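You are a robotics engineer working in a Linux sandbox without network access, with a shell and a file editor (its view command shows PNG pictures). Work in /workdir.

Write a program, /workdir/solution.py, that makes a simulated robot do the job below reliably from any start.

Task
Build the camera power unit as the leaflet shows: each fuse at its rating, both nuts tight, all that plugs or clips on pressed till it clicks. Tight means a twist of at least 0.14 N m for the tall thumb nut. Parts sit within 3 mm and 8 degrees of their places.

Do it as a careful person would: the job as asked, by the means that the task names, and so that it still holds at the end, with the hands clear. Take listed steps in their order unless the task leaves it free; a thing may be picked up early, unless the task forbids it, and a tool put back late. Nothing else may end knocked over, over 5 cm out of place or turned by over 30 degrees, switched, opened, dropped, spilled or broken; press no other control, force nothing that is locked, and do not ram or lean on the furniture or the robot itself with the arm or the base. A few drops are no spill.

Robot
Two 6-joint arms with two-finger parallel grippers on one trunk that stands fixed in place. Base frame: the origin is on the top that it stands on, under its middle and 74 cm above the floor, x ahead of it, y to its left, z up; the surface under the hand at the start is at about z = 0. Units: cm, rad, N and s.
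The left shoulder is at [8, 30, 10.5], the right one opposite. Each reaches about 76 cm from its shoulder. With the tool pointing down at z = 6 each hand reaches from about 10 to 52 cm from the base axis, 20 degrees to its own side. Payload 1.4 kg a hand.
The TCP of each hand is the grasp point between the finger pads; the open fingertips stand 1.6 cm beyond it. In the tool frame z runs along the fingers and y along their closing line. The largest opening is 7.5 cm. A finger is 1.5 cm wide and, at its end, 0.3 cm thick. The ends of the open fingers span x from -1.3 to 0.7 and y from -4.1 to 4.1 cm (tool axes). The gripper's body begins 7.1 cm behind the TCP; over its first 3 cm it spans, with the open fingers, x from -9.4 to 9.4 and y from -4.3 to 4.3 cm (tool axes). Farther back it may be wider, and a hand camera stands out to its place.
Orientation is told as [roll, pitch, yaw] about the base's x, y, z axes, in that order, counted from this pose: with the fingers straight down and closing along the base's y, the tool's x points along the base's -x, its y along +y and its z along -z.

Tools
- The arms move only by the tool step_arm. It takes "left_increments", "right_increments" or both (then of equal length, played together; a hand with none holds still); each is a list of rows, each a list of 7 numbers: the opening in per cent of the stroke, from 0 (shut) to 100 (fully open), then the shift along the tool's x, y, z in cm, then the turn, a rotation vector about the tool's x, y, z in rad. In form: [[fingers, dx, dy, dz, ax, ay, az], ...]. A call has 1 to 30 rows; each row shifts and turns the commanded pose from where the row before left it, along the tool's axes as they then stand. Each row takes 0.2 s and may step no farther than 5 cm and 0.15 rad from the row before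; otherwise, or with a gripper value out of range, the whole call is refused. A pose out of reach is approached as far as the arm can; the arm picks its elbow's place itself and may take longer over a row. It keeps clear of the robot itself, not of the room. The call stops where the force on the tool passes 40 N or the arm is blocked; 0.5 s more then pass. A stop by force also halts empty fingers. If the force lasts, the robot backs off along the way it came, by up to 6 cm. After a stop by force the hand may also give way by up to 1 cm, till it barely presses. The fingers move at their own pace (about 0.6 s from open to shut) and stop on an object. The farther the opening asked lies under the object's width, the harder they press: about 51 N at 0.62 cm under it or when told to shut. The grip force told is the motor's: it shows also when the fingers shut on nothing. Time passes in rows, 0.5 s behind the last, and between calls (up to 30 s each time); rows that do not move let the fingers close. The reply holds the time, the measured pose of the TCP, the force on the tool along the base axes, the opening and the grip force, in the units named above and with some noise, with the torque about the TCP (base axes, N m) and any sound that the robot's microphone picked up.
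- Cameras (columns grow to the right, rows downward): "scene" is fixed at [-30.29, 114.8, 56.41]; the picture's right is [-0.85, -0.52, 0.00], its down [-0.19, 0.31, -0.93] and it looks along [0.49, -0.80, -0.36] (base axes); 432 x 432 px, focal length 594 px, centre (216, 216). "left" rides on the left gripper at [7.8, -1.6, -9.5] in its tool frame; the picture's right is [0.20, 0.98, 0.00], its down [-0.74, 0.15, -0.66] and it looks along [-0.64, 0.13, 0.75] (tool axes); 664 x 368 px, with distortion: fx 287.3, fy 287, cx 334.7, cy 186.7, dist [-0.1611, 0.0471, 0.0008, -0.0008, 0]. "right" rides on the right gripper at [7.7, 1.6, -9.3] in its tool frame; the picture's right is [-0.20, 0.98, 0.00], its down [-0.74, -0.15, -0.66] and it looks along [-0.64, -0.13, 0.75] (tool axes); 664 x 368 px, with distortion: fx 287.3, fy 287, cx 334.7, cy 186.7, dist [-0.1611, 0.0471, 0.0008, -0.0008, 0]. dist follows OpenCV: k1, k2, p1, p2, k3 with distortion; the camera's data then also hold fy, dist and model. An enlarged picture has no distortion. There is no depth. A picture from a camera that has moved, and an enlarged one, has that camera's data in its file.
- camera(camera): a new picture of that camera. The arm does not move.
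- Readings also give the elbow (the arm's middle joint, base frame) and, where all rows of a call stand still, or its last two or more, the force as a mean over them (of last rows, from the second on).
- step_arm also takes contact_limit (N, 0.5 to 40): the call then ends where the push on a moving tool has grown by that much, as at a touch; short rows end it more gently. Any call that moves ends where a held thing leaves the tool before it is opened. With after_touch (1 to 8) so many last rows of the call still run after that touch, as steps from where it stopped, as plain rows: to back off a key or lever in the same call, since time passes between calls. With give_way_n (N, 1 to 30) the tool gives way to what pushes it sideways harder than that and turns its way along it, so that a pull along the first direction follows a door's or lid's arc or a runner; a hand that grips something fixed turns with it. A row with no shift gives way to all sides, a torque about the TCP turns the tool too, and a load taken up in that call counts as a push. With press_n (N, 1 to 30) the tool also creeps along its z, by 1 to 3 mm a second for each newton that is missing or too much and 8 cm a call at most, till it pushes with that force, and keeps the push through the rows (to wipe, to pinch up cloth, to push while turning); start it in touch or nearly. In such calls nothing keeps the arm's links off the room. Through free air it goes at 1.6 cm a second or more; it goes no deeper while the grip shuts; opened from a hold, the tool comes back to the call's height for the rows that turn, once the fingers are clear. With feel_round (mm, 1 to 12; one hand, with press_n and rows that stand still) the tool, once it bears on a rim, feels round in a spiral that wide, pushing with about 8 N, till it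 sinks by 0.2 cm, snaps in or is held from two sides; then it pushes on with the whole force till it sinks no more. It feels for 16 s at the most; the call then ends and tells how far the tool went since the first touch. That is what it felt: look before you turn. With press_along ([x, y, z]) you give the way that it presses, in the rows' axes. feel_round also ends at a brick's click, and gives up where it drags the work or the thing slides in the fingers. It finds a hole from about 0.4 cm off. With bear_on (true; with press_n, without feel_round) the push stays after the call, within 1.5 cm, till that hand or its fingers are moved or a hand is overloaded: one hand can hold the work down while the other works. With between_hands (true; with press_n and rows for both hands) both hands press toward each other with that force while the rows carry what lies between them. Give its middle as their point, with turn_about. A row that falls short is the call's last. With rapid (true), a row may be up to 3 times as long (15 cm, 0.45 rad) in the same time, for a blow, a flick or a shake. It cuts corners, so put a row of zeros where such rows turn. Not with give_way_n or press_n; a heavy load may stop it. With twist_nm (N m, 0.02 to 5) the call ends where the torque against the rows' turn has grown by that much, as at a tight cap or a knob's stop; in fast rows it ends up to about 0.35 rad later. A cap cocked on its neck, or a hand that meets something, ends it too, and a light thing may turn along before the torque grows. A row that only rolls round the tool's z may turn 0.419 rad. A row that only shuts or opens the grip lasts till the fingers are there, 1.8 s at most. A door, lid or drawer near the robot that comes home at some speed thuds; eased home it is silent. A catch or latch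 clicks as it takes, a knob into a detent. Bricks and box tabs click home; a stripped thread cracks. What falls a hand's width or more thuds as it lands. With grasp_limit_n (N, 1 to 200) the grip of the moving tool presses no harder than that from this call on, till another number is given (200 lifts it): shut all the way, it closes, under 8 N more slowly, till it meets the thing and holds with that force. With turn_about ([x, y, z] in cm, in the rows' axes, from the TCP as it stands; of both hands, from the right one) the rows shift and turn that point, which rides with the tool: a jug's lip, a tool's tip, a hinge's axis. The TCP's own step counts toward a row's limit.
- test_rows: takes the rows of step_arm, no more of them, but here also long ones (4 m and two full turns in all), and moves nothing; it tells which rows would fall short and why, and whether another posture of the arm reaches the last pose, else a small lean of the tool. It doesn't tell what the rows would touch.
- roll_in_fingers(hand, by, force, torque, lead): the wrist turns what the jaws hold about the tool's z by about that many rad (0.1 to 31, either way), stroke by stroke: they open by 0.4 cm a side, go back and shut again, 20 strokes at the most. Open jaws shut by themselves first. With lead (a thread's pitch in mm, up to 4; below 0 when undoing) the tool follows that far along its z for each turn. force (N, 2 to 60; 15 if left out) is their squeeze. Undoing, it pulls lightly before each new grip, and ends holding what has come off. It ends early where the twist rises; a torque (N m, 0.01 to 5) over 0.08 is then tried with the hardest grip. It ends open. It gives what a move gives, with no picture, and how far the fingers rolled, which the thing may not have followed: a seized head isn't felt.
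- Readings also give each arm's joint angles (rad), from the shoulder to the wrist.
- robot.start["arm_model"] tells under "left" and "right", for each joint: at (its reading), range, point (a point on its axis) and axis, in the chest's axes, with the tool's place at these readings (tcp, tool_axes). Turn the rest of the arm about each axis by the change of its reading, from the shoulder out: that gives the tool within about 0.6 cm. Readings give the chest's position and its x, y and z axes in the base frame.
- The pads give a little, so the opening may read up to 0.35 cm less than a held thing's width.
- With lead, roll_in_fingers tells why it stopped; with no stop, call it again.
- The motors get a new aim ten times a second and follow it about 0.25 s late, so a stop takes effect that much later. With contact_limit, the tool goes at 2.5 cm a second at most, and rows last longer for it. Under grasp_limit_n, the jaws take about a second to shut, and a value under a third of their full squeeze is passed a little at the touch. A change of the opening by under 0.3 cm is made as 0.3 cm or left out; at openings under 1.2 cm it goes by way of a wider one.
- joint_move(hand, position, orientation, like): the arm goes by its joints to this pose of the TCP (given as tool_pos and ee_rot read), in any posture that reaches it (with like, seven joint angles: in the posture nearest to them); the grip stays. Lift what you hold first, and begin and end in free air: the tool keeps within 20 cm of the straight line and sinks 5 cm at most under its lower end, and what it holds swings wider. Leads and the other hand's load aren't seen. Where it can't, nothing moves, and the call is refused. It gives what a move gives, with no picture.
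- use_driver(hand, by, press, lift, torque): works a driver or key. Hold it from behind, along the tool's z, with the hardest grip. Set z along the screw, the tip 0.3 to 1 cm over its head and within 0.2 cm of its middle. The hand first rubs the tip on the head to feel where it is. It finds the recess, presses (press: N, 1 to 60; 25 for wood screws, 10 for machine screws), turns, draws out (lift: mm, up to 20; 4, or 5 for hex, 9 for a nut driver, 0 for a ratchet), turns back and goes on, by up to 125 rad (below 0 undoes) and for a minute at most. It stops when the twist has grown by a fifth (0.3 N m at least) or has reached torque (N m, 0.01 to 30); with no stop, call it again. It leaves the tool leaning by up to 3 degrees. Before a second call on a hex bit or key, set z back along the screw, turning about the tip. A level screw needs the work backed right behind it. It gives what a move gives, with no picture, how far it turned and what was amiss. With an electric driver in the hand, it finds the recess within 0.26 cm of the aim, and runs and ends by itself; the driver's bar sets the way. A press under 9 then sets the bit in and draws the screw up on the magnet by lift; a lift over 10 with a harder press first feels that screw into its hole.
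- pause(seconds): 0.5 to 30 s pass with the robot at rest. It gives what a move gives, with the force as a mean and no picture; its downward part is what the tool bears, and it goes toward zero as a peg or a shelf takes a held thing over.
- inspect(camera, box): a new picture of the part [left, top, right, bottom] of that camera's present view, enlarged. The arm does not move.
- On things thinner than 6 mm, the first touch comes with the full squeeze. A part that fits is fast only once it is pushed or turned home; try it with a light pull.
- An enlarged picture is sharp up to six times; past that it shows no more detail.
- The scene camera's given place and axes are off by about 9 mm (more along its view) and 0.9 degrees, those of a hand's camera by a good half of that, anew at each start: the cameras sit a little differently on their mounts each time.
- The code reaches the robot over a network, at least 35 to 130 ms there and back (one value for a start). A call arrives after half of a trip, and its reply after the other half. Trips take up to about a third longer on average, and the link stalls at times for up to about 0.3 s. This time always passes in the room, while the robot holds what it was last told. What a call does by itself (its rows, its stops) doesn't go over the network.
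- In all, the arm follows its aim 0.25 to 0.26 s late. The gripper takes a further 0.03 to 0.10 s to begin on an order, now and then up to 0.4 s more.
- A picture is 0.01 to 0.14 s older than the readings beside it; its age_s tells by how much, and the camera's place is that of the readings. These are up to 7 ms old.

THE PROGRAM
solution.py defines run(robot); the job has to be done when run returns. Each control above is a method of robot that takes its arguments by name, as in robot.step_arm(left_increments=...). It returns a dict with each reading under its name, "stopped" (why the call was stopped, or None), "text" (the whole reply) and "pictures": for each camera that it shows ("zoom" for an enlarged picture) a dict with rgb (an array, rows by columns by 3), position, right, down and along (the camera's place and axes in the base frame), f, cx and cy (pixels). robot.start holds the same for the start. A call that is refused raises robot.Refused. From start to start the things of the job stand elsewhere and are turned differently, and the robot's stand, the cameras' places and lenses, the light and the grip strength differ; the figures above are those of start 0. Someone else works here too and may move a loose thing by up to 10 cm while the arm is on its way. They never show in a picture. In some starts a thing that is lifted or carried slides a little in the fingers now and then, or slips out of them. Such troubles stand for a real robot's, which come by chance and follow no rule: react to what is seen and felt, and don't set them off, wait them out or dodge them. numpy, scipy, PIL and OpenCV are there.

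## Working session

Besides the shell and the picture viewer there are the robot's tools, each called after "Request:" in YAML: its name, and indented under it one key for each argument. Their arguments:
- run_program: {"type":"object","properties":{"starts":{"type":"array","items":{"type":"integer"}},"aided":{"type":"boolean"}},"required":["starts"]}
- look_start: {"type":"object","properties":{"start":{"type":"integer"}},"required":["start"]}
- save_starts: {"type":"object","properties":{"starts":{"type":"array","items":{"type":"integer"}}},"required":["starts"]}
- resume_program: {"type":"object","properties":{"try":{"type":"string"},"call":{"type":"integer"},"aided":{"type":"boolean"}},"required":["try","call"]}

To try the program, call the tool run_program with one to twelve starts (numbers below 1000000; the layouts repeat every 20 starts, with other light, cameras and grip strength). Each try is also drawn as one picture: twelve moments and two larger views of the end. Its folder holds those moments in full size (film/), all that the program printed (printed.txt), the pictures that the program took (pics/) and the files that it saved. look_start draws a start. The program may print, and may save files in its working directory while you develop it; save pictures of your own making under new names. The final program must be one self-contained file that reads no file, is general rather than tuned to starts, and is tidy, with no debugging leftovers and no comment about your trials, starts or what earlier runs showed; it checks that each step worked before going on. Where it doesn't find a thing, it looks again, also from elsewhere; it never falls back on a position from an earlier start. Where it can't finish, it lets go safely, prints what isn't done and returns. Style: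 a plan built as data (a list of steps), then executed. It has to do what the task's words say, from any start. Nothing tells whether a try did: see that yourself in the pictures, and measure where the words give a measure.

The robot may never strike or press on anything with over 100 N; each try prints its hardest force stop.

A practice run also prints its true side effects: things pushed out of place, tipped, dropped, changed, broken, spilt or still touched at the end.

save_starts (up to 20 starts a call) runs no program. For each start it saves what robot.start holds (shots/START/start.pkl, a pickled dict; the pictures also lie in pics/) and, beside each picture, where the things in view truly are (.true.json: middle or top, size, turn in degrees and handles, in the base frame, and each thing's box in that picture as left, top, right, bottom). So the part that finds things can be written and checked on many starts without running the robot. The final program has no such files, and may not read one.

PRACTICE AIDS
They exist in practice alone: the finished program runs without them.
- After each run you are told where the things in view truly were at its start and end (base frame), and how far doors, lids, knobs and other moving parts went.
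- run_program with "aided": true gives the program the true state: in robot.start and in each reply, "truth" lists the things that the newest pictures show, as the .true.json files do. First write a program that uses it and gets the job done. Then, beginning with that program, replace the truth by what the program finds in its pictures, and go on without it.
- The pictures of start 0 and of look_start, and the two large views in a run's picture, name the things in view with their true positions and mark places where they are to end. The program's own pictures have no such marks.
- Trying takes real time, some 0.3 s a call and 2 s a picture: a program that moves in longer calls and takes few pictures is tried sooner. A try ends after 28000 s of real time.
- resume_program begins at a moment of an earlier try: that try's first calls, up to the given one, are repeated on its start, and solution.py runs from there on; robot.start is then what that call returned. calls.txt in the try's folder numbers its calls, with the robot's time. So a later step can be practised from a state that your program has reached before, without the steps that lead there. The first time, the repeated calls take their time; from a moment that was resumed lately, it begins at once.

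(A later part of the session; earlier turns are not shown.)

```bash
cd /workdir; python3 -c "
import json
for i in range(20):
    T={}
    for c in ('scene','left','right'):
        d=json.load(open(f'shots/{i}/pics/000_{c}.true.json'))
        for t in d['things']:
            T[(t['name'],str(t.get('centre')))]=t
    print('--',i, len(T))
    for k in sorted(T):
        t=T[k]
        if 'size' in t: print('  ',t['name'][:14].ljust(14),*t['centre'],'|',t['yaw'],t['tilt'], end=';')
        else: print('   ',t)
    print()
"
```

```text
-- 0 16
   fuse guard     31.0 -14.4 1.6 | -90.0 90;   grey blade fus 34.1 24.6 1.2 | -95.0 88;   orange blade f 33.4 38.0 1.2 | 143.0 88;   plug-in relay  49.5 3.3 2.0 | -52.0 90;   purple blade f 36.0 31.0 1.9 | -90.0 0;   red blade fuse 32.3 50.0 0.3 | -19.0 88;   round buzzer   42.8 -22.7 1.9 | 136.0 0;   standby block  45.5 -12.0 3.5 | -90.0 0;   supply module  46.3 36.8 2.3 | 122.0 0;   tall thumb nut 43.0 25.0 2.9 | -90.0 0;   tall thumb nut 48.8 21.6 1.8 | -82.0 80;   tamper contact 28.6 -27.0 1.5 | 114.0 90;   terminal block 20.1 19.7 0.6 | -124.0 90;   terminal block 20.6 32.9 0.6 | -81.0 90;   terminal block 24.3 16.5 1.2 | -94.0 180;   terminal block 30.0 26.5 2.2 | -90.0 0;
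-- 1 16
   battery clip   52.3 -38.2 1.8 | 142.0 90;   fuse guard     42.4 -36.1 1.6 | 107.0 90;   grey blade fus 39.4 15.0 1.2 | -23.0 88;   orange blade f 26.1 23.7 1.2 | -118.0 88;    {'name': 'orange t-shirt', 'centre': [46.1, 46.9, 4.6], 'corners': [[36.6, 54.9, 0.5], [34.3, 42.3, 1.0], [54.7, 38.2, 6.7], [56.4, 56.4, 1.5]], 'top_z': 14.1, 'own_corners': [[50.5, 56.8, 0.2], [48.5, 53.5, 0.1], [42.1, 56.5, 3.0], [43.6, 56.6, 0.4]], 'lies_open': 0.12, 'neck': [43.9, 41.0, 7.8]}
   plug-in relay  35.0 -24.1 2.0 | 177.0 90;   purple blade f 26.7 18.2 1.2 | 138.0 88;   red blade fuse 38.2 26.1 1.2 | 51.0 88;   round buzzer   29.4 -25.7 1.9 | -75.0 0;   standby block  45.5 -22.0 3.5 | -90.0 0;   supply module  46.9 26.9 2.3 | 28.0 0;   tall thumb nut 43.0 15.0 2.9 | -90.0 0;   tall thumb nut 47.4 11.9 1.8 | 109.0 80;   tamper contact 31.6 -41.5 0.6 | 26.0 90;   terminal block 31.9 39.8 0.6 | -141.0 90;   terminal block 32.4 14.5 1.5 | 60.0 90;
-- 2 16
   battery clip   45.8 -28.7 2.1 | 26.0 90;   fuse guard     24.7 -27.2 1.6 | -80.0 90;   orange blade f 31.0 30.5 1.9 | -90.0 0;   plug-in relay  30.5 -15.5 3.0 | -90.0 0;   purple blade f 27.3 25.9 1.2 | 18.0 88;   red blade fuse 31.0 35.0 1.9 | -90.0 0;   round buzzer   33.7 -27.4 1.9 | 34.0 0;   standby block  40.5 -17.0 3.5 | -90.0 0;   supply module  38.6 27.8 2.3 | 178.0 0;   tall thumb nut 38.0 20.0 2.9 | -90.0 0;   tall thumb nut 43.8 9.5 1.8 | -62.0 80;   tamper contact 37.9 -21.7 1.5 | 0.0 90;   terminal block 14.6 16.7 0.6 | 132.0 90;   terminal block 17.2 8.6 0.6 | -158.0 90;   terminal block 19.6 13.1 1.1 | -130.0 99;   terminal block 43.8 -0.8 1.5 | -123.0 90;
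-- 3 16
   fuse guard     42.4 -37.8 1.6 | -161.0 90;   grey blade fus 36.0 16.5 1.9 | -90.0 0;   orange blade f 27.7 25.0 1.2 | -24.0 88;   plug-in relay  35.5 -20.5 3.0 | -90.0 0;   purple blade f 26.3 19.0 1.2 | -45.0 88;   red blade fuse 37.4 36.8 0.3 | -177.0 88;   round buzzer   42.2 -32.0 1.9 | -112.0 0;   standby block  45.5 -22.0 3.5 | -90.0 0;   supply module  53.4 26.7 2.2 | -172.0 7;   tall thumb nut 41.6 15.9 1.8 | 28.0 80;   tall thumb nut 49.0 15.0 2.9 | -90.0 0;   tamper contact 29.7 -44.0 0.6 | -25.0 90;   terminal block 13.3 13.9 0.6 | 120.0 90;   terminal block 18.5 12.8 0.6 | 155.0 90;   terminal block 38.4 22.0 1.5 | 101.0 90;   terminal block 48.5 3.9 1.5 | 154.0 90;
-- 4 16
   fuse guard     29.0 -27.5 2.4 | -90.0 0;   grey blade fus 32.5 13.3 1.2 | 158.0 88;   orange blade f 36.0 25.5 1.9 | -90.0 0;   plug-in relay  31.2 -18.3 2.0 | -85.0 90;   purple blade f 36.0 21.0 1.9 | -90.0 0;   red blade fuse 36.9 32.4 1.2 | -82.0 88;   round buzzer   41.6 -30.3 1.9 | 35.0 0;   standby block  45.5 -22.0 3.5 | -90.0 0;   supply module  48.1 23.0 2.3 | -178.0 0;   tall thumb nut 39.4 17.7 1.8 | -87.0 80;   tall thumb nut 49.8 6.4 1.8 | 13.0 80;   tamper contact 41.7 -43.8 0.6 | -93.0 90;   terminal block 18.5 10.9 0.6 | -7.0 90;   terminal block 20.0 6.3 0.6 | -133.0 90;   terminal block 24.4 23.8 0.9 | 81.0 58;   terminal block 46.1 16.0 1.5 | -27.0 90;
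-- 5 16
   battery clip   47.8 -36.9 1.7 | 60.0 104;   blue job board 34.0 -2.0 1.1 | -90.0 0;   fuse guard     22.2 -32.7 1.6 | -115.0 90;   grey blade fus 34.5 17.1 1.2 | -41.0 88;   orange blade f 29.3 25.9 1.2 | 93.0 88;    {'name': 'orange t-shirt', 'centre': [41.1, 46.9, 4.6], 'corners': [[31.6, 54.9, 0.5], [29.3, 42.3, 1.0], [49.7, 38.2, 6.7], [51.4, 56.4, 1.5]], 'top_z': 14.1, 'own_corners': [[45.5, 56.8, 0.2], [43.5, 53.5, 0.1], [37.1, 56.5, 3.0], [38.6, 56.6, 0.4]], 'lies_open': 0.12, 'neck': [38.9, 41.0, 7.8]}
   plug-in relay  44.9 -10.3 2.0 | -174.0 90;   red blade fuse 28.1 29.0 1.2 | 179.0 88;   round buzzer   30.2 -23.8 1.9 | 173.0 90;   standby block  40.5 -22.0 3.5 | -90.0 0;   supply module  44.5 28.6 2.3 | -176.0 0;   tall thumb nut 40.0 17.6 1.8 | 140.0 80;   tall thumb nut 42.8 8.3 1.8 | -150.0 80;   tamper contact 38.3 -37.5 1.5 | -84.0 90;   terminal block 12.9 11.9 0.6 | 69.0 90;   terminal block 42.4 -1.5 1.5 | 159.0 90;
-- 6 16
   battery clip   47.5 -29.8 2.1 | -95.0 90;   fuse guard     29.4 -41.2 1.3 | -58.0 93;   grey blade fus 40.5 18.6 1.2 | -45.0 88;   orange blade f 37.2 27.6 1.2 | -167.0 88;    {'name': 'orange t-shirt', 'centre': [46.1, 46.9, 4.6], 'corners': [[36.6, 54.9, 0.5], [34.3, 42.3, 1.0], [54.7, 38.2, 6.7], [56.4, 56.4, 1.5]], 'top_z': 14.1, 'own_corners': [[50.5, 56.8, 0.2], [48.5, 53.5, 0.1], [42.1, 56.5, 3.0], [43.6, 56.6, 0.4]], 'lies_open': 0.12, 'neck': [43.9, 41.0, 7.8]}
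   plug-in relay  49.0 -17.0 2.0 | 164.0 90;   purple blade f 27.6 22.9 1.2 | -68.0 88;   red blade fuse 35.4 33.7 1.2 | -15.0 88;   round buzzer   33.3 -30.1 1.9 | 149.0 90;   standby block  45.5 -22.0 3.5 | -90.0 0;   supply module  53.6 28.2 2.1 | 92.0 15;   tall thumb nut 45.1 15.9 1.8 | 7.0 80;   tall thumb nut 50.3 14.3 1.8 | 3.0 80;   tamper contact 39.2 -35.0 1.5 | 54.0 90;   terminal block 18.8 6.9 0.6 | -60.0 90;   terminal block 31.0 34.0 1.5 | -29.0 90;
-- 7 16
   fuse guard     27.7 -32.4 1.6 | 86.0 90;   grey blade fus 33.0 21.6 1.2 | 22.0 88;   orange blade f 36.0 30.5 1.9 | -90.0 0;   plug-in relay  31.6 -16.2 2.0 | 102.0 90;   purple blade f 33.1 25.2 1.2 | 120.0 88;   red blade fuse 38.3 35.8 1.2 | -58.0 88;   round buzzer   32.2 -35.4 1.0 | -4.0 90;   standby block  48.0 -18.8 3.5 | -17.0 0;   supply module  50.1 31.2 2.3 | 12.0 0;   tall thumb nut 41.5 22.4 1.8 | 57.0 80;   tall thumb nut 49.0 20.0 2.9 | -90.0 0;   tamper contact 42.8 -29.9 1.5 | 9.0 90;   terminal block 16.2 27.2 0.6 | -49.0 90;   terminal block 20.4 14.9 0.6 | 160.0 90;   terminal block 32.9 32.8 1.5 | 163.0 90;   terminal block 50.1 15.0 1.5 | 41.0 90;
-- 8 16
   fuse guard     28.8 -25.5 1.6 | 119.0 90;   grey blade fus 32.8 16.8 1.2 | 39.0 88;   orange blade f 36.0 25.5 1.9 | -90.0 0;   plug-in relay  50.7 -11.1 2.0 | -177.0 90;   purple blade f 36.0 21.0 1.9 | -90.0 0;   red blade fuse 36.0 30.0 1.9 | -90.0 0;   round buzzer   39.6 -40.4 1.0 | 178.0 90;   standby block  49.3 -21.7 3.5 | -6.0 0;   supply module  46.1 32.1 2.3 | -180.0 0;   tall thumb nut 45.5 16.4 1.8 | 47.0 80;   tall thumb nut 47.5 2.2 1.8 | 161.0 80;   tamper contact 25.8 -42.9 0.6 | -68.0 90;   terminal block 15.5 12.5 0.6 | 102.0 90;   terminal block 20.5 13.8 0.6 | 154.0 90;   terminal block 27.2 17.4 1.5 |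 -9.0 90;   terminal block 51.3 3.9 1.5 | 89.0 90;
-- 9 16
   fuse guard     28.6 -35.0 0.7 | 178.0 90;   grey blade fus 36.0 21.5 1.9 | -90.0 0;   orange blade f 32.8 30.5 1.2 | -91.0 88;   plug-in relay  50.0 -1.7 2.0 | -120.0 90;   purple blade f 38.5 27.5 1.2 | -56.0 88;   red blade fuse 36.0 35.0 1.9 | -90.0 0;   round buzzer   42.0 -35.6 1.4 | 161.0 138;   standby block  48.5 -17.6 3.5 | 8.0 0;   supply module  49.3 31.9 2.3 | -143.0 0;   tall thumb nut 41.1 22.9 1.8 | 19.0 80;   tall thumb nut 49.6 21.8 1.8 | 131.0 80;   tamper contact 42.9 -37.7 0.6 | 45.0 90;   terminal block 18.8 18.1 0.6 | -147.0 90;   terminal block 19.0 9.5 0.6 | 145.0 90;   terminal block 30.0 37.9 1.5 | -120.0 90;   terminal block 41.0 18.5 1.5 | 97.0 90;
-- 10 16
   battery clip   44.7 -37.9 1.8 | 68.0 86;   blue job board 34.0 -2.0 1.1 | -90.0 0;   fuse guard     25.0 -24.2 1.6 | 1.0 90;   grey blade fus 31.0 16.5 1.9 | -90.0 0;    {'name': 'orange t-shirt', 'centre': [41.1, 46.9, 4.6], 'corners': [[31.6, 54.9, 0.5], [29.3, 42.3, 1.0], [49.7, 38.2, 6.7], [51.4, 56.4, 1.5]], 'top_z': 14.1, 'own_corners': [[45.5, 56.8, 0.2], [43.5, 53.5, 0.1], [37.1, 56.5, 3.0], [38.6, 56.6, 0.4]], 'lies_open': 0.12, 'neck': [38.9, 41.0, 7.8]}
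   plug-in relay  45.3 -7.9 2.0 | 79.0 90;   power unit cha 31.5 -2.0 2.1 | -90.0 0;   power unit lea 58.3 -2.0 13.3 | -90.0 0;   round buzzer   36.1 -40.2 1.0 | -63.0 0;   standby block  40.5 -22.0 3.5 | -90.0 0;   supply module  45.1 28.1 2.3 | 11.0 0;   tall thumb nut 35.1 16.8 1.8 | 110.0 80;   tall thumb nut 44.0 15.0 2.9 | -90.0 0;   tamper contact 35.2 -28.1 1.5 | 89.0 90;   terminal block 14.3 5.7 0.6 | 104.0 90;   terminal block 16.5 12.3 0.6 | 136.0 90;
-- 11 16
   battery clip   47.2 -31.9 1.9 | 6.0 83;   blue job board 34.0 -2.0 1.1 | -90.0 0;   fuse guard     23.3 -38.2 1.6 | 88.0 90;    {'name': 'orange t-shirt', 'centre': [41.1, 46.9, 4.6], 'corners': [[31.6, 54.9, 0.5], [29.3, 42.3, 1.0], [49.7, 38.2, 6.7], [51.4, 56.4, 1.5]], 'top_z': 14.1, 'own_corners': [[45.5, 56.8, 0.2], [43.5, 53.5, 0.1], [37.1, 56.5, 3.0], [38.6, 56.6, 0.4]], 'lies_open': 0.12, 'neck': [38.9, 41.0, 7.8]}
   plug-in relay  26.9 -21.2 2.0 | -104.0 90;   power unit cha 31.5 -2.0 2.1 | -90.0 0;   round buzzer   34.1 -41.2 1.0 | 15.0 0;   standby block  40.5 -22.0 3.5 | -90.0 0;   supply module  36.2 24.2 2.3 | 71.0 0;   tall thumb nut 38.0 15.0 2.9 | -90.0 0;   tall thumb nut 44.0 15.0 2.9 | -90.0 0;   tamper contact 35.5 -34.9 1.5 | -154.0 90;   terminal block 13.3 8.2 0.6 | 59.0 90;   terminal block 14.5 16.4 0.6 | -39.0 90;   terminal block 20.8 23.2 1.5 | -114.0 90;   terminal block 43.7 8.6 1.5 | -174.0 90;
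-- 12 16
   battery clip   38.8 -27.5 2.1 | 33.0 90;   fuse guard     21.1 -34.7 1.5 | 93.0 90;    {'name': 'orange t-shirt', 'centre': [36.1, 51.9, 4.6], 'corners': [[26.6, 59.9, 0.5], [24.3, 47.3, 1.0], [44.7, 43.2, 6.7], [46.4, 61.4, 1.5]], 'top_z': 14.1, 'own_corners': [[40.5, 61.8, 0.2], [38.5, 58.5, 0.1], [32.1, 61.5, 3.0], [33.6, 61.6, 0.4]], 'lies_open': 0.12, 'neck': [33.9, 46.0, 7.8]}
   power unit lea 53.3 3.0 13.3 | -90.0 0;   purple blade f 20.2 26.1 2.1 | -82.0 0;   red blade fuse 23.0 36.8 1.2 | -104.0 88;   round buzzer   34.6 -32.4 1.9 | -170.0 0;   standby block  32.6 -16.8 3.5 | 174.0 0;   supply module  43.6 32.2 2.2 | -164.0 7;   tall thumb nut 33.0 20.0 2.9 | -90.0 0;   tall thumb nut 39.0 20.0 2.9 | -90.0 0;   tamper contact 27.9 -31.7 1.5 | -96.0 90;   terminal block 10.5 16.0 0.6 | 4.0 90;   terminal block 17.2 22.1 1.5 | 38.0 90;   terminal block 23.4 25.3 1.5 | 158.0 90;   terminal block 37.6 -3.9 1.5 | -175.0 90;
-- 13 16
   battery clip   47.4 -36.6 2.1 | 48.0 90;   fuse guard     29.0 -27.5 2.4 | -90.0 0;   grey blade fus 32.7 15.2 1.2 | 78.0 88;   orange blade f 36.0 25.5 1.9 | -90.0 0;    {'name': 'orange t-shirt', 'centre': [46.1, 46.9, 4.6], 'corners': [[36.6, 54.9, 0.5], [34.3, 42.3, 1.0], [54.7, 38.2, 6.7], [56.4, 56.4, 1.5]], 'top_z': 14.1, 'own_corners': [[50.5, 56.8, 0.2], [48.5, 53.5, 0.1], [42.1, 56.5, 3.0], [43.6, 56.6, 0.4]], 'lies_open': 0.12, 'neck': [43.9, 41.0, 7.8]}
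   plug-in relay  35.5 -20.5 3.0 | -90.0 0;   red blade fuse 33.5 29.5 1.2 | 73.0 88;   round buzzer   44.0 -31.3 1.9 | 113.0 0;   standby block  45.5 -22.0 3.5 | -90.0 0;   supply module  50.4 28.8 2.3 | -89.0 0;   tall thumb nut 38.3 16.3 1.8 | 66.0 80;   tall thumb nut 49.0 15.0 2.9 | -90.0 0;   tamper contact 32.6 -36.1 1.5 | -87.0 90;   terminal block 15.9 12.8 0.6 | -172.0 90;   terminal block 33.5 37.5 0.6 | 5.0 90;   terminal block 50.6 10.3 1.5 | 149.0 90;
-- 14 16
   battery clip   46.5 -32.7 1.7 | 73.0 90;   fuse guard     25.5 -20.9 1.6 | 100.0 90;   grey blade fus 28.1 24.0 1.2 | 136.0 88;   orange blade f 31.0 30.5 1.9 | -90.0 0;   plug-in relay  42.7 0.4 2.0 | 7.0 90;   purple blade f 28.0 28.0 1.2 | -143.0 88;   red blade fuse 31.0 35.0 1.9 | -90.0 0;   round buzzer   39.3 -32.3 1.9 | 26.0 0;   standby block  40.5 -17.0 3.5 | -90.0 0;   supply module  41.5 30.0 2.3 | -90.0 0;   tall thumb nut 38.0 20.0 2.9 | -90.0 0;   tall thumb nut 42.8 18.1 1.8 | 171.0 80;   tamper contact 35.7 -25.7 1.5 | -81.0 90;   terminal block 21.0 20.8 1.5 | 87.0 90;   terminal block 44.7 12.5 1.5 | -2.0 90;   terminal block 5.5 14.7 0.6 | 174.0 90;
-- 15 16
   battery clip   50.6 -37.5 1.9 | -63.0 85;   fuse guard     38.3 -36.2 1.6 | -90.0 90;   orange blade f 36.0 25.5 1.9 | -90.0 0;   plug-in relay  31.8 -21.3 2.0 | 132.0 90;   purple blade f 26.2 19.4 1.2 | 156.0 88;   red blade fuse 36.0 30.0 1.9 | -90.0 0;   round buzzer   39.2 -26.5 1.9 | 39.0 0;   standby block  46.8 -22.2 3.5 | -11.0 0;   supply module  49.8 27.2 2.3 | -147.0 0;   tall thumb nut 43.0 15.0 2.9 | -90.0 0;   tall thumb nut 49.5 9.0 1.8 | -108.0 80;   tamper contact 43.2 -42.2 0.6 | -80.0 90;   terminal block 21.9 13.0 0.6 | 66.0 90;   terminal block 25.9 0.1 1.5 | -165.0 90;   terminal block 30.0 16.5 2.2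 | -90.0 0;   terminal block 32.4 28.5 1.5 | 89.0 90;
-- 16 16
   battery clip   49.4 -33.8 2.1 | -14.0 90;   fuse guard     29.0 -27.5 2.4 | -90.0 0;   orange blade f 33.9 27.2 1.2 | 5.0 88;    {'name': 'orange t-shirt', 'centre': [46.1, 46.9, 4.6], 'corners': [[36.6, 54.9, 0.5], [34.3, 42.3, 1.0], [54.7, 38.2, 6.7], [56.4, 56.4, 1.5]], 'top_z': 14.1, 'own_corners': [[50.5, 56.8, 0.2], [48.5, 53.5, 0.1], [42.1, 56.5, 3.0], [43.6, 56.6, 0.4]], 'lies_open': 0.12, 'neck': [43.9, 41.0, 7.8]}
   plug-in relay  48.5 -14.4 2.0 | -11.0 90;   red blade fuse 36.0 30.0 1.9 | -90.0 0;   round buzzer   25.7 -33.0 1.9 | 71.0 0;   standby block  45.5 -22.0 3.5 | -90.0 0;   supply module  51.8 27.4 2.3 | 75.0 0;   tall thumb nut 43.0 15.0 2.9 | -90.0 0;   tall thumb nut 49.0 15.0 2.9 | -90.0 0;   tamper contact 33.7 -41.3 0.6 | -172.0 90;   terminal block 22.5 0.9 0.6 | -161.0 90;   terminal block 26.4 15.8 1.5 | -142.0 90;   terminal block 32.8 33.0 1.5 | 117.0 90;   terminal block 41.1 18.6 1.5 | 163.0 90;
-- 17 16
   battery clip   45.1 -27.8 2.1 | -91.0 90;   blue job board 34.0 3.0 1.1 | -90.0 0;   fuse guard     24.8 -29.2 1.6 | -82.0 90;    {'name': 'orange t-shirt', 'centre': [41.1, 51.9, 4.6], 'corners': [[31.6, 59.9, 0.5], [29.3, 47.3, 1.0], [49.7, 43.2, 6.7], [51.4, 61.4, 1.5]], 'top_z': 14.1, 'own_corners': [[45.5, 61.8, 0.2], [43.5, 58.5, 0.1], [37.1, 61.5, 3.0], [38.6, 61.6, 0.4]], 'lies_open': 0.12, 'neck': [38.9, 46.0, 7.8]}
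   plug-in relay  44.6 -7.3 2.0 | -100.0 90;   power unit cha 31.5 3.0 2.1 | -90.0 0;   round buzzer   35.9 -29.6 1.9 | 122.0 0;   standby block  40.5 -17.0 3.5 | -90.0 0;   supply module  41.5 30.0 2.3 | -90.0 0;   tall thumb nut 40.5 21.5 1.8 | 29.0 80;   tall thumb nut 45.2 6.8 1.8 | -149.0 80;   tamper contact 33.2 -39.3 0.6 | 109.0 90;   terminal block 12.6 18.0 0.6 | 24.0 90;   terminal block 17.7 24.3 0.6 | -28.0 90;   terminal block 20.7 12.5 1.5 | 163.0 90;   terminal block 43.5 -0.7 1.5 | -47.0 90;
-- 18 16
   fuse guard     29.0 -27.5 2.4 | -90.0 0;   grey blade fus 31.9 17.7 1.2 | 170.0 88;   orange blade f 25.7 24.6 1.2 | 42.0 88;   plug-in relay  35.5 -20.5 3.0 | -90.0 0;   purple blade f 32.9 22.5 1.2 | -108.0 88;   red blade fuse 36.0 30.0 1.9 | -90.0 0;   round buzzer   35.4 -40.4 1.0 | -177.0 90;   standby block  42.3 -21.7 3.5 | -4.0 0;   supply module  46.3 29.8 2.3 | 154.0 0;   tall thumb nut 41.7 15.0 1.8 | 108.0 80;   tall thumb nut 49.9 11.7 1.8 | 80.0 80;   tamper contact 41.5 -33.1 1.5 | -19.0 90;   terminal block 15.1 9.2 0.6 | 92.0 90;   terminal block 19.6 8.0 0.6 | 158.0 90;   terminal block 30.4 14.1 1.5 | 108.0 90;   terminal block 7.5 10.0 0.6 | -38.0 90;
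-- 19 16
   fuse guard     29.2 -37.5 1.6 | -60.0 90;   grey blade fus 39.7 18.2 1.2 | 94.0 88;   orange blade f 33.7 24.5 1.2 | -104.0 88;   plug-in relay  50.2 -12.2 2.0 | -115.0 90;   purple blade f 26.2 22.4 1.2 | -149.0 88;   red blade fuse 34.6 28.2 1.2 | -121.0 88;   round buzzer   38.7 -32.3 1.9 | 127.0 0;   standby block  45.5 -22.0 3.5 | -90.0 0;   supply module  45.0 30.9 2.3 | 167.0 0;   tall thumb nut 43.0 15.0 2.9 | -90.0 0;   tall thumb nut 47.7 17.8 1.8 | -167.0 80;   tamper contact 28.5 -28.0 1.5 | 68.0 90;   terminal block 13.5 9.2 0.6 | -150.0 90;   terminal block 19.0 1.6 0.6 | 113.0 90;   terminal block 33.7 31.2 1.5 | -99.0 90;   terminal block 50.2 -3.5 1.5 | 175.0 90;
```

Request:
look_start:
  start: 4

```text
time_s: 0.0
left_tool_pos: [39.65, 29.71, 11.12]
left_ee_rot: [-0.002, 0.028, 0.002]
left_ft_force: [0.2, 0.6, 0.0]
left_ft_torque: [-0.01, -0.01, 0.03]
left_finger_gap: 7.51
left_gripper_force: 0.0
left_joint angles: [0.007, 0.452, 0.0, 1.33, 1.388, 1.569, 0.009]
left_elbow: [19.49, 29.88, 34.33]
right_tool_pos: [39.68, -29.63, 11.94]
right_ee_rot: [0.007, 0.039, -0.002]
right_ft_force: [0.9, 0.0, -1.2]
right_ft_torque: [0.01, -0.06, 0.01]
right_finger_gap: 7.51
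right_gripper_force: 0.0
right_joint angles: [0.007, 0.464, 0.0, 1.281, 1.435, 1.564, 0.007]
right_elbow: [19.8, -29.9, 34.09]
chest position: [-0.01, -0.02, 10.51]
chest axes: [[1.0, 0.0, 0.0], [0.0, 1.0, 0.0], [0.0, 0.0, 1.0]]
pictures: runs/002_start4/pics/000_scene.png, runs/002_start4/pics/000_right.png, runs/002_start4/pics/000_left.png
```

```bash
cd /workdir; cat > solution.py <<'EOF'
import numpy as np, pickle
from scipy.spatial.transform import Rotation as Rot
R0=np.diag([-1.,1,-1])
def pose(r,h):
    return np.array(r[h+'_tool_pos']), Rot.from_euler('xyz',r[h+'_ee_rot']).as_matrix()@R0
def run(robot):
    r=robot.start
    print([a for a in dir(robot) if not a.startswith('_')])
    print(r.keys())
    if 'truth' in r: print(r['truth'])
    cmd={h:pose(r,h) for h in ('left','right')}
    def go(h,p,rpy,g=100):
        R=Rot.from_euler('xyz',rpy).as_matrix()@R0
        p=np.array(p,float)
        p0,Ra=cmd[h]
        rv=Rot.from_matrix(Ra.T@R).as_rotvec()
        n=int(max(np.linalg.norm(p-p0)/3,np.linalg.norm(rv)/0.12))+1
        rows=[];Rc=Ra
        for i in range(n):
            rows.append([g,*(Rc.T@(p-p0)/n),*(rv/n)])
            Rc=Rc@Rot.from_rotvec(rv/n).as_matrix()
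        cmd[h]=(p,R)
        r=robot.step_arm(**{h+'_increments':[[float(x) for x in row] for row in rows]})
        print(h,p,rpy,r['text'],list(r['pictures']))
        return r
    robot.inspect(camera='scene',box=[80,0,290,160])
    go('left',[36,10,24],[0,-0.6,-0.3])
    r=robot.camera(camera='left')
    print(r['text'])
    r=robot.inspect(camera='left',box=[100,0,500,300])
    print(r['text'],{k:v for k,v in r['pictures']['zoom'].items() if k!='rgb'},r['pictures']['zoom']['rgb'].shape)
    go('left',[32,5,16],[0,0.3,0])
    robot.camera(camera='left')
    r=robot.inspect(camera='left',box=[150,0,500,200])
    go('left',[28,5,12],[0,0.0,0])
    r=robot.camera(camera='left')
    if 'truth' in r: print(r['truth'])
EOF
```

```text
(no output)
```

Request:
run_program:
  starts: [4]
  aided: true

```text
start 4: the program ran to its end; ended at 6 s after 9 calls; force stops 0; side effects: none; picture: runs/003_start4/film.png
truly, at the start (base frame, cm): supply module middle [48.1, 23.0, 2.3], turned -178.0 degrees; standby block battery middle [45.5, -22.0, 3.5], turned -90.0 degrees; purple blade fuse middle [36.0, 21.0, 1.9], turned -90.0 degrees; terminal block middle [20.0, 6.3, 0.6], turned -133.0 degrees; red blade fuse middle [36.9, 32.4, 1.2], turned -82.0 degrees; terminal block middle [18.5, 10.9, 0.6], turned -7.0 degrees; grey blade fuse middle [32.5, 13.3, 1.2], turned 158.0 degrees; terminal block middle [24.4, 23.8, 0.9], turned 81.0 degrees; orange blade fuse middle [36.0, 25.5, 1.9], turned -90.0 degrees; terminal block middle [46.1, 16.0, 1.5], turned -27.0 degrees; fuse guard middle [29.0, -27.5, 2.4], turned -90.0 degrees; plug-in relay middle [31.2, -18.3, 2.0], turned -85.0 degrees; round buzzer middle [41.6, -30.3, 1.9], turned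 35.0 degrees; tamper contact middle [41.7, -43.8, 0.6], turned -93.0 degrees; tall thumb nut middle [49.8, 6.4, 1.8], turned 13.0 degrees; tall thumb nut middle [39.4, 17.7, 1.8], turned -87.0 degrees
truly, at the end (base frame, cm): supply module middle [48.1, 23.0, 2.3], turned -178.0 degrees; standby block battery middle [45.5, -22.0, 3.5], turned -90.0 degrees; purple blade fuse middle [36.0, 21.0, 1.9], turned -90.0 degrees; terminal block middle [20.0, 6.3, 0.6], turned -133.0 degrees; red blade fuse middle [36.9, 32.4, 1.2], turned -82.0 degrees; terminal block middle [18.5, 10.9, 0.6], turned -7.0 degrees; grey blade fuse middle [32.5, 13.3, 1.2], turned 158.0 degrees; orange blade fuse middle [36.0, 25.5, 1.9], turned -90.0 degrees; terminal block middle [46.1, 16.0, 1.5], turned -27.0 degrees; fuse guard middle [29.0, -27.5, 2.4], turned -90.0 degrees; plug-in relay middle [31.2, -18.3, 2.0], turned -85.0 degrees; round buzzer middle [41.6, -30.3, 1.9], turned 35.0 degrees; tamper contact middle [41.7, -43.8, 0.6], turned -93.0 degrees; tall thumb nut middle [49.8, 6.4, 1.8], turned 13.0 degrees; tall thumb nut middle [39.4, 17.7, 1.8], turned -87.0 degrees; battery clip middle [51.3, -32.8, 2.1], turned 146.0 degrees
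t_ft_torque: [0.03, 0.04, 0.03]
right_finger_gap: 7.51
right_gripper_force: 0.0
right_joint angles: [0.007, 0.464, 0.0, 1.281, 1.435, 1.564, 0.007]
right_elbow: [19.8, -29.9, 34.09]
left joints allow a turn about the tool's z of: [2.793, -1.571]
chest position: [-0.01, -0.02, 10.51]
chest axes: [[1.0, 0.0, 0.0], [0.0, 1.0, 0.0], [0.0, 0.0, 1.0]] []
[{'name': 'supply module', 'centre': [48.1, 23.0, 2.3], 'size': [11.9, 5.1, 2.8], 'yaw': -178.0, 'tilt': 0, 'foot_top_z': [0.9, 3.7]}, {'name': 'standby block battery', 'centre': [45.5, -22.0, 3.5], 'size': [4.3, 9.7, 5.2], 'yaw': -90.0, 'tilt': 0, 'foot_top_z': [0.9, 6.1]}, {'name': 'purple blade fuse', 'centre': [36.0, 21.0, 1.9], 'size': [1.9, 0.6, 1.9], 'yaw': -90.0, 'tilt': 0, 'foot_top_z': [1.0, 2.9]}, {'name': 'terminal block', 'centre': [20.0, 6.3, 0.6], 'size': [1.6, 1.2, 2.3], 'yaw': -133.0, 'tilt': 90, 'foot_top_z': [0.0, 1.3]}, {'name': 'red blade fuse', 'centre': [36.9, 32.4, 1.2], 'size': [1.9, 0.6, 1.9], 'yaw': -82.0, 'tilt': 88, 'foot_top_z': [0.9, 1.5]}, {'name': 'terminal block', 'centre': [18.5, 10.9, 0.6], 'size': [1.6, 1.2, 2.3], 'yaw': -7.0, 'tilt': 90, 'foot_top_z': [0.0, 1.3]}, {'name': 'grey blade fuse', 'centre': [32.5, 13.3, 1.2], 'size': [1.9, 0.6, 1.9], 'yaw': 158.0, 'tilt': 88, 'foot_top_z': [0.9, 1.5]}, {'name': 'terminal block', 'centre': [24.4, 23.8, 0.9], 'size': [1.6, 1.2, 2.3], 'yaw': 81.0, 'tilt': 58, 'foot_top_z': [-0.3, 2.1]}, {'name': 'orange blade fuse', 'centre': [36.0, 25.5, 1.9], 'size': [1.9, 0.6, 1.9], 'yaw': -90.0, 'tilt': 0, 'foot_top_z': [1.0, 2.9]}, {'name': 'terminal block', 'centre': [46.1, 16.0, 1.5], 'size': [1.6, 1.2, 2.3], 'yaw': -27.0, 'tilt': 90, 'foot_top_z': [0.9, 2.2]}, {'name': 'fuse guard', 'centre': [29.0, -27.5, 2.4], 'size': [13.0, 1.5, 2.9], 'yaw': -90.0, 'tilt':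 0, 'foot_top_z': [0.9, 3.8]}, {'name': 'plug-in relay', 'centre': [31.2, -18.3, 2.0], 'size': [2.2, 2.8, 4.0], 'yaw': -85.0, 'tilt': 90, 'foot_top_z': [0.9, 3.1]}, {'name': 'round buzzer', 'centre': [41.6, -30.3, 1.9], 'size': [2.1, 2.1, 2.0], 'yaw': 35.0, 'tilt': 0, 'foot_top_z': [0.9, 2.9]}, {'name': 'tamper contact', 'centre': [41.7, -43.8, 0.6], 'size': [2.8, 1.2, 2.3], 'yaw': -93.0, 'tilt': 90, 'foot_top_z': [0.0, 1.2]}, {'name': 'tall thumb nut', 'centre': [49.8, 6.4, 1.8], 'size': [2.2, 2.2, 3.9], 'yaw': 13.0, 'tilt': 80, 'foot_top_z': [0.4, 3.3]}, {'name': 'tall thumb nut', 'centre': [39.4, 17.7, 1.8], 'size': [2.2, 2.2, 3.9], 'yaw': -87.0, 'tilt': 80, 'foot_top_z': [0.4, 3.3]}]
```

```bash
cd /workdir; ls -R runs/003_start4; cut -c1-400 runs/003_start4/printed.txt | head -70; cat runs/003_start4/calls.txt
```

```text
runs/003_start4:
calls.txt
film
film.png
pics
printed.txt
solution.py

runs/003_start4/film:
00_0s.png
01_0s.png
02_0s.png
03_5s.png
04_5s.png
05_5s.png
06_5s.png
07_5s.png
08_5s.png
09_6s.png
10_6s.png
11_6s.png

runs/003_start4/pics:
000_left.json
000_left.png
000_right.json
000_right.png
000_scene.json
000_scene.png
001_zoom.json
001_zoom.png
003_left.json
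003_left.png
004_zoom.json
004_zoom.png
006_left.json
006_left.png
007_zoom.json
007_zoom.png
010_left.json
010_left.png
['Refused', 'start']
dict_keys(['stopped', 'text', 'time_s', 'left_tool_pos', 'left_ee_rot', 'left_ft_force', 'left_ft_torque', 'left_finger_gap', 'left_gripper_force', 'left_joint angles', 'left_elbow', 'right_tool_pos', 'right_ee_rot', 'right_ft_force', 'right_ft_torque', 'right_finger_gap', 'right_gripper_force', 'right_joint angles', 'right_elbow', 'chest position', 'chest axes', 'truth', 'pictures', 'arm_model'])
[{'name': 'supply module', 'centre': [48.1, 23.0, 2.3], 'size': [11.9, 5.1, 2.8], 'yaw': -178.0, 'tilt': 0, 'foot_top_z': [0.9, 3.7]}, {'name': 'standby block battery', 'centre': [45.5, -22.0, 3.5], 'size': [4.3, 9.7, 5.2], 'yaw': -90.0, 'tilt': 0, 'foot_top_z': [0.9, 6.1]}, {'name': 'purple blade fuse', 'centre': [36.0, 21.0, 1.9], 'size': [1.9, 0.6, 1.9], 'yaw': -90.0, 'tilt': 0, 'foot_top_z': [
left [36. 10. 24.] [0, -0.6, -0.3] time_s: 2.3
left_tool_pos: [36.01, 9.98, 23.99]
left_ee_rot: [-0.005, -0.59, -0.302]
left_ft_force: [-3.9, 4.8, -6.2]
left_ft_torque: [-0.06, -0.05, -0.13]
left_finger_gap: 7.51
left_gripper_force: 0.1
left_joint angles: [0.637, 0.054, 0.0, 1.367, 1.155, 1.749, 0.279]
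left_elbow: [8.69, 28.01, 36.89]
right_tool_pos: [39.68, -29.61, 11.94]
right_ee_rot: [0.007, 0.039, 0.0]
right_ft_force: [0.0, 0.9, 0.0]
right_ft_torque: [-0.03, -0.01, -0.02]
right_finger_gap: 7.51
right_gripper_force: 0.1
right_joint angles: [0.007, 0.464, 0.0, 1.281, 1.435, 1.564, 0.007]
right_elbow: [19.8, -29.9, 34.09]
left joints allow a turn about the tool's z of: [2.443, -1.745]
chest position: [-0.01, -0.02, 10.51]
chest axes: [[1.0, 0.0, 0.0], [0.0, 1.0, 0.0], [0.0, 0.0, 1.0]] []
taken
1.08 times; it has an f, cx and cy of its own {'position': array([24.49, 12.14, 27.49]), 'right': array([ 0.1312,  0.9843, -0.1186]), 'down': array([0.2825, 0.0775, 0.9562]), 'along': array([ 0.9503, -0.159 , -0.2678]), 'f': 309.1, 'cx': 377.1, 'cy': 232.6, 'age_s': 0.032} (370, 664, 3)
left [32.  5. 16.] [0, 0.3, 0] time_s: 4.1
left_tool_pos: [34.19, 7.93, 20.39]
left_ee_rot: [-0.033, -0.204, -0.161]
left_ft_force: [7.2, -6.2, 6.3]
left_ft_torque: [0.12, 0.03, -0.07]
left_finger_gap: 7.51
left_gripper_force: 0.1
left_joint angles: [0.639, 0.374, 0.0, 1.04, 1.531, 1.634, 0.468]
left_elbow: [15.41, 23.1, 35.11]
left hand out of reach, approached as far as the arm can: row 4 (row 4: joint 4 at its end (1 is at the shoulder); short by 0.5 cm and 0.052 rad)
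right_tool_pos: [39.68, -29.6, 11.94]
right_ee_rot: [0.007, 0.039, 0.0]
right_ft_force: [-0.3, -0.1, -0.3]
right_ft_torque: [0.01, 0.0, -0.02]
right_finger_gap: 7.51
right_gripper_force: 0.1
right_joint angles: [0.007, 0.464, 0.0, 1.281, 1.435, 1.564, 0.007]
right_elbow: [19.8, -29.9, 34.09]
left joints allow a turn about the tool's z of: [2.618, -1.571]
chest position: [-0.01, -0.02, 10.51]
chest axes: [[1.0, 0.0, 0.0], [0.0, 1.0, 0.0], [0.0, 0.0, 1.0]] []
left [28.  5. 12.] [0, 0.0, 0] time_s: 5.4
left_tool_pos: [32.69, 7.91, 14.92]
left_ee_rot: [-0.044, -0.496, -0.143]
left_ft_force: [6.3, -6.9, 4.7]
left_ft_torque: [0.1, 0.16, -0.08]
left_finger_gap: 7.51
left_gripper_force: 0.0
left_joint angles: [0.74, 0.019, 0.0, 1.735, 0.944, 1.803, 0.532]
left_elbow: [7.88, 28.3, 36.92]
right_tool_pos: [39.68, -29.59, 11.94]
right_ee_rot: [0.007, 0.039, 0.0]
right_ft_force: [0.8, -0.3, 0.2]
right_ft_torque: [0.03, 0.04, 0.03]
right_finger_gap: 7.51
right_gripper_force: 0.0
right_joint angles: [0.007, 0.464, 0.0, 1.281, 1.435, 1.564, 0.007]
right_elbow: [19.8, -29.9, 34.09]
left joints allow a turn about the tool's z of: [2.793, -1.571]
chest position: [-0.01, -0.02, 10.51]
chest axes: [[1.0, 0.0, 0.0], [0.0, 1.0, 0.0], [0.0, 0.0, 1.0]] []
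[{'name': 'supply module', 'centre': [48.1, 23.0, 2.3], 'size': [11.9, 5.1, 2.8], 'yaw': -178.0, 'tilt': 0, 'foot_top_z': [0.9, 3.7]}, {'name': 'standby block battery', 'centre': [45.5, -22.0, 3.5], 'size': [4.3, 9.7, 5.2], 'yaw': -90.0, 'tilt': 0, 'foot_top_z': [0.9, 6.1]}, {'name': 'purple blade fuse', 'centre': [36.0, 21.0, 1.9], 'size': [1.9, 0.6, 1.9], 'yaw': -90.0, 'tilt': 0, 'foot_top_z': [
1 0.1 s inspect
2 2.3 s step_arm
3 2.4 s camera
4 2.5 s inspect
5 4.1 s step_arm
6 4.1 s camera
7 4.2 s inspect
8 5.4 s step_arm
9 5.5 s camera
```

View /workdir/runs/003_start4/film.png

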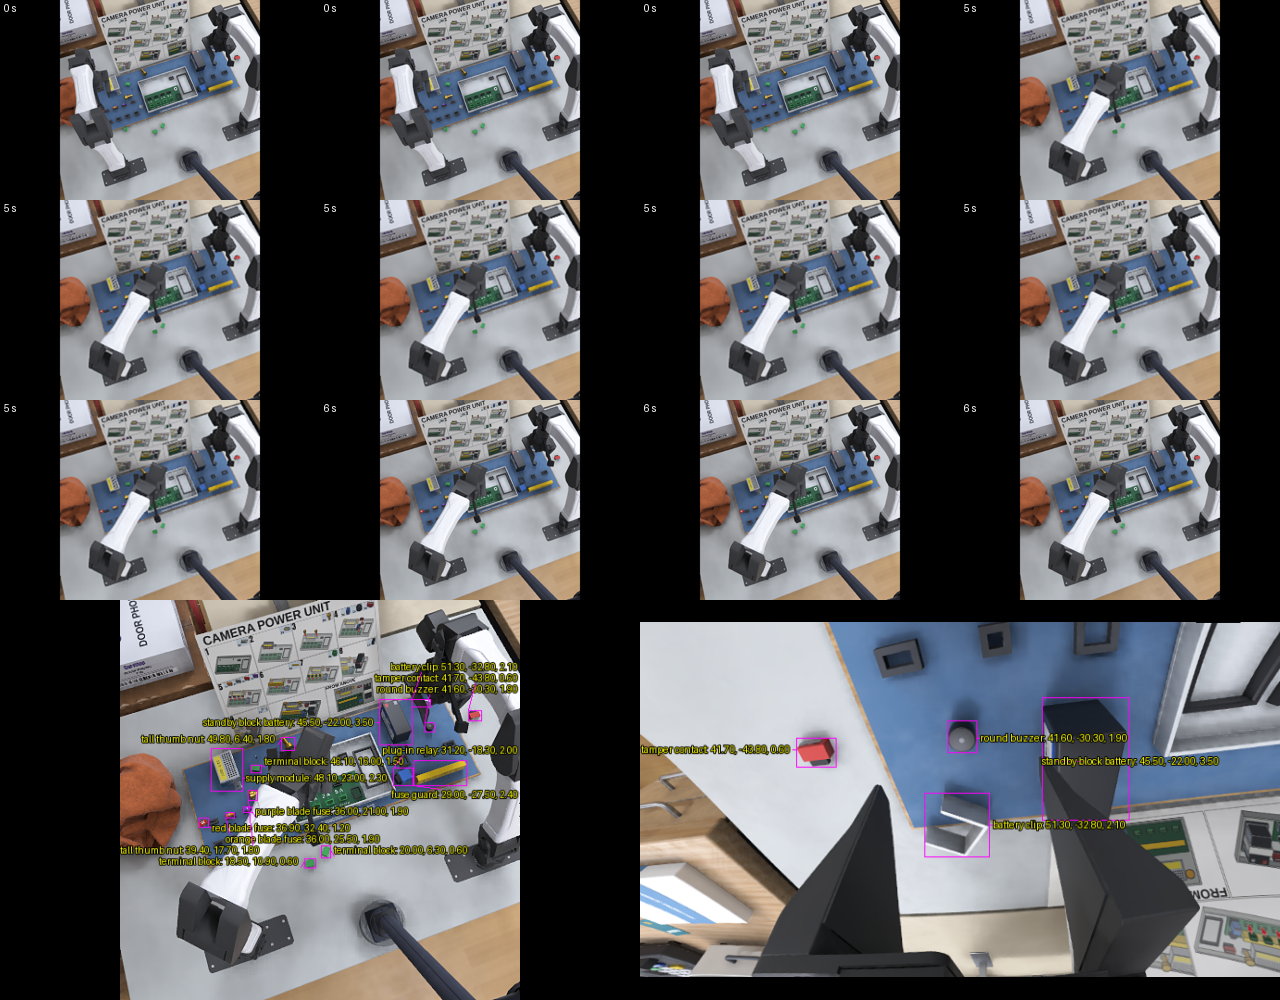

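View /workdir/runs/003_start4/pics/001_zoom.png

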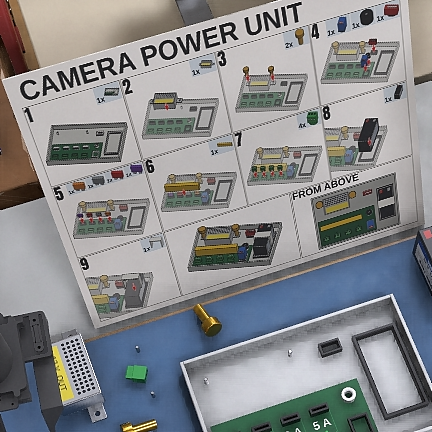

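View /workdir/runs/003_start4/pics/003_left.png

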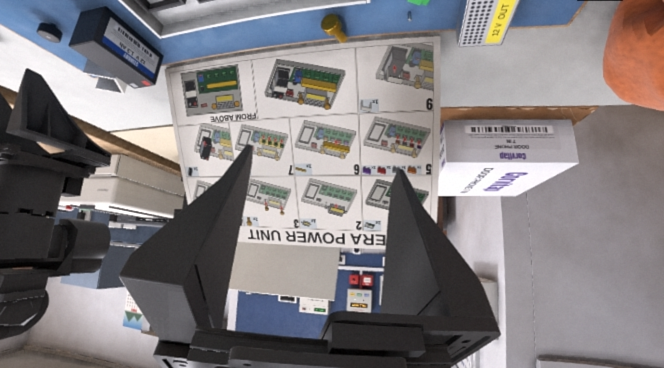

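View /workdir/runs/003_start4/pics/007_zoom.png

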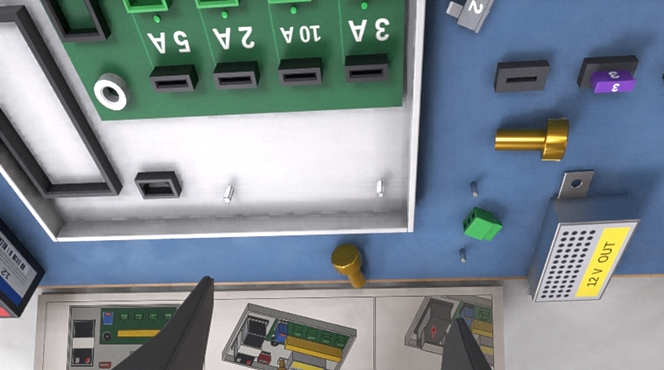

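```bash
cd /workdir; cat > solution.py <<'EOF'
import numpy as np, pickle
from scipy.spatial.transform import Rotation as Rot
R0=np.diag([-1.,1,-1])
def pose(r,h):
    return np.array(r[h+'_tool_pos']), Rot.from_euler('xyz',r[h+'_ee_rot']).as_matrix()@R0
def run(robot):
    r=robot.start
    cmd={h:pose(r,h) for h in ('left','right')}
    def go(h,p,rpy,g=100):
        R=Rot.from_euler('xyz',rpy).as_matrix()@R0
        p=np.array(p,float)
        p0,Ra=cmd[h]
        rv=Rot.from_matrix(Ra.T@R).as_rotvec()
        n=int(max(np.linalg.norm(p-p0)/3,np.linalg.norm(rv)/0.12))+1
        rows=[];Rc=Ra
        for i in range(n):
            rows.append([g,*(Rc.T@(p-p0)/n),*(rv/n)])
            Rc=Rc@Rot.from_rotvec(rv/n).as_matrix()
        cmd[h]=(p,R)
        r=robot.step_arm(**{h+'_increments':[[float(x) for x in row] for row in rows]})
        print(h,p,rpy,pose(r,h)[0],r[h+'_ee_rot'],[l for l in r['text'].split('\n') if 'reach' in l])
        return r
    def zoom(h,pt,w):
        c=robot.camera(camera=h)['pictures'][h]
        d=np.array(pt)-c['position']
        x,y=d@c['right']/(d@c['along']),d@c['down']/(d@c['along'])
        r2=x*x+y*y;k=1+c['dist'][0]*r2+c['dist'][1]*r2*r2
        u,v=c['cx']+c['f']*x*k,c['cy']+c['f']*y*k
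        r=robot.inspect(camera=h,box=[int(u-w),int(v-w*.55),int(u+w),int(v+w*.55)])
        print(r['text'])
    go('left',[48,0,27],[0,-0.75,0])
    r=robot.camera(camera='left')
    for y in (11,-2,-15):
      go('left',[50,y,27],[0,-0.75,0])
      for z in (19,12,5):
        x=58.3+(z-13.3)*0.36
        zoom('left',[x,y,z],120)
    go('left',[40,-2,13],[0,0.1,0])
    for p in ([41,5,1],[41,-3,1],[41,-10,1],[35,5,1],[35,-3,1],[35,-10,1]):
        zoom('left',p,80)
    go('left',[33,-2,13],[0,0.1,0])
    for p in ([32,5,1],[32,-3,1],[32,-10,1]):
        zoom('left',p,80)
EOF
```

```text
(no output)
```

Request:
run_program:
  starts: [4]

```text
start 4: the program crashed; ended at 5 s after 9 calls; force stops 0; side effects: none; picture: runs/004_start4/film.png
truly, at the start (base frame, cm): supply module middle [48.1, 23.0, 2.3], turned -178.0 degrees; standby block battery middle [45.5, -22.0, 3.5], turned -90.0 degrees; purple blade fuse middle [36.0, 21.0, 1.9], turned -90.0 degrees; terminal block middle [20.0, 6.3, 0.6], turned -133.0 degrees; red blade fuse middle [36.9, 32.4, 1.2], turned -82.0 degrees; terminal block middle [18.5, 10.9, 0.6], turned -7.0 degrees; grey blade fuse middle [32.5, 13.3, 1.2], turned 158.0 degrees; terminal block middle [24.4, 23.8, 0.9], turned 81.0 degrees; orange blade fuse middle [36.0, 25.5, 1.9], turned -90.0 degrees; terminal block middle [46.1, 16.0, 1.5], turned -27.0 degrees; fuse guard middle [29.0, -27.5, 2.4], turned -90.0 degrees; plug-in relay middle [31.2, -18.3, 2.0], turned -85.0 degrees; round buzzer middle [41.6, -30.3, 1.9], turned 35.0 degrees; tamper contact middle [41.7, -43.8, 0.6], turned -93.0 degrees; tall thumb nut middle [49.8, 6.4, 1.8], turned 13.0 degrees; tall thumb nut middle [39.4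, 17.7, 1.8], turned -87.0 degrees
truly, at the end (base frame, cm): supply module middle [48.1, 23.0, 2.3], turned -178.0 degrees; standby block battery middle [45.5, -22.0, 3.5], turned -90.0 degrees; purple blade fuse middle [36.0, 21.0, 1.9], turned -90.0 degrees; terminal block middle [20.0, 6.3, 0.6], turned -133.0 degrees; terminal block middle [18.5, 10.9, 0.6], turned -7.0 degrees; grey blade fuse middle [32.5, 13.3, 1.2], turned 158.0 degrees; terminal block middle [24.4, 23.8, 0.9], turned 81.0 degrees; fuse guard middle [29.0, -27.5, 2.4], turned -90.0 degrees; plug-in relay middle [31.2, -18.3, 2.0], turned -85.0 degrees; round buzzer middle [41.6, -30.3, 1.9], turned 35.0 degrees; tamper contact middle [41.7, -43.8, 0.6], turned -93.0 degrees; tall thumb nut middle [49.8, 6.4, 1.8], turned 13.0 degrees; tall thumb nut middle [39.4, 17.7, 1.8], turned -87.0 degrees; battery clip middle [51.3, -32.8, 2.1], turned 146.0 degrees; power unit leaflet middle [63.3, -2.0, 13.3], turned -90.0 degrees; blue job board middle [39.0, -2.0, 1.1], turned -90.0 degrees
left [48.  0. 27.] [0, -0.75, 0] [46.46  5.68 24.2 ] [-0.005, -0.604, -0.003] ['left hand out of reach, approached as far as the arm can: row 10 (row 10: joint 4 at its end (1 is at the shoulder); short by 0.9 cm and 0.017 rad)']
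left [50. 11. 27.] [0, -0.75, 0] [48.43 16.67 23.39] [0.005, -0.599, 0.0] []
2.53 times; it has an f, cx and cy of its own
2.36 times; it has an f, cx and cy of its own
Traceback (most recent call last):
  File "solution.py", line 37, in run
    zoom('left',[x,y,z],120)
    ~~~~^^^^^^^^^^^^^^^^^^^^
  File "solution.py", line 29, in zoom
    r=robot.inspect(camera=h,box=[int(u-w),int(v-w*.55),int(u+w),int(v+w*.55)])
Refused: -76 is not a number from 0 to 368
```

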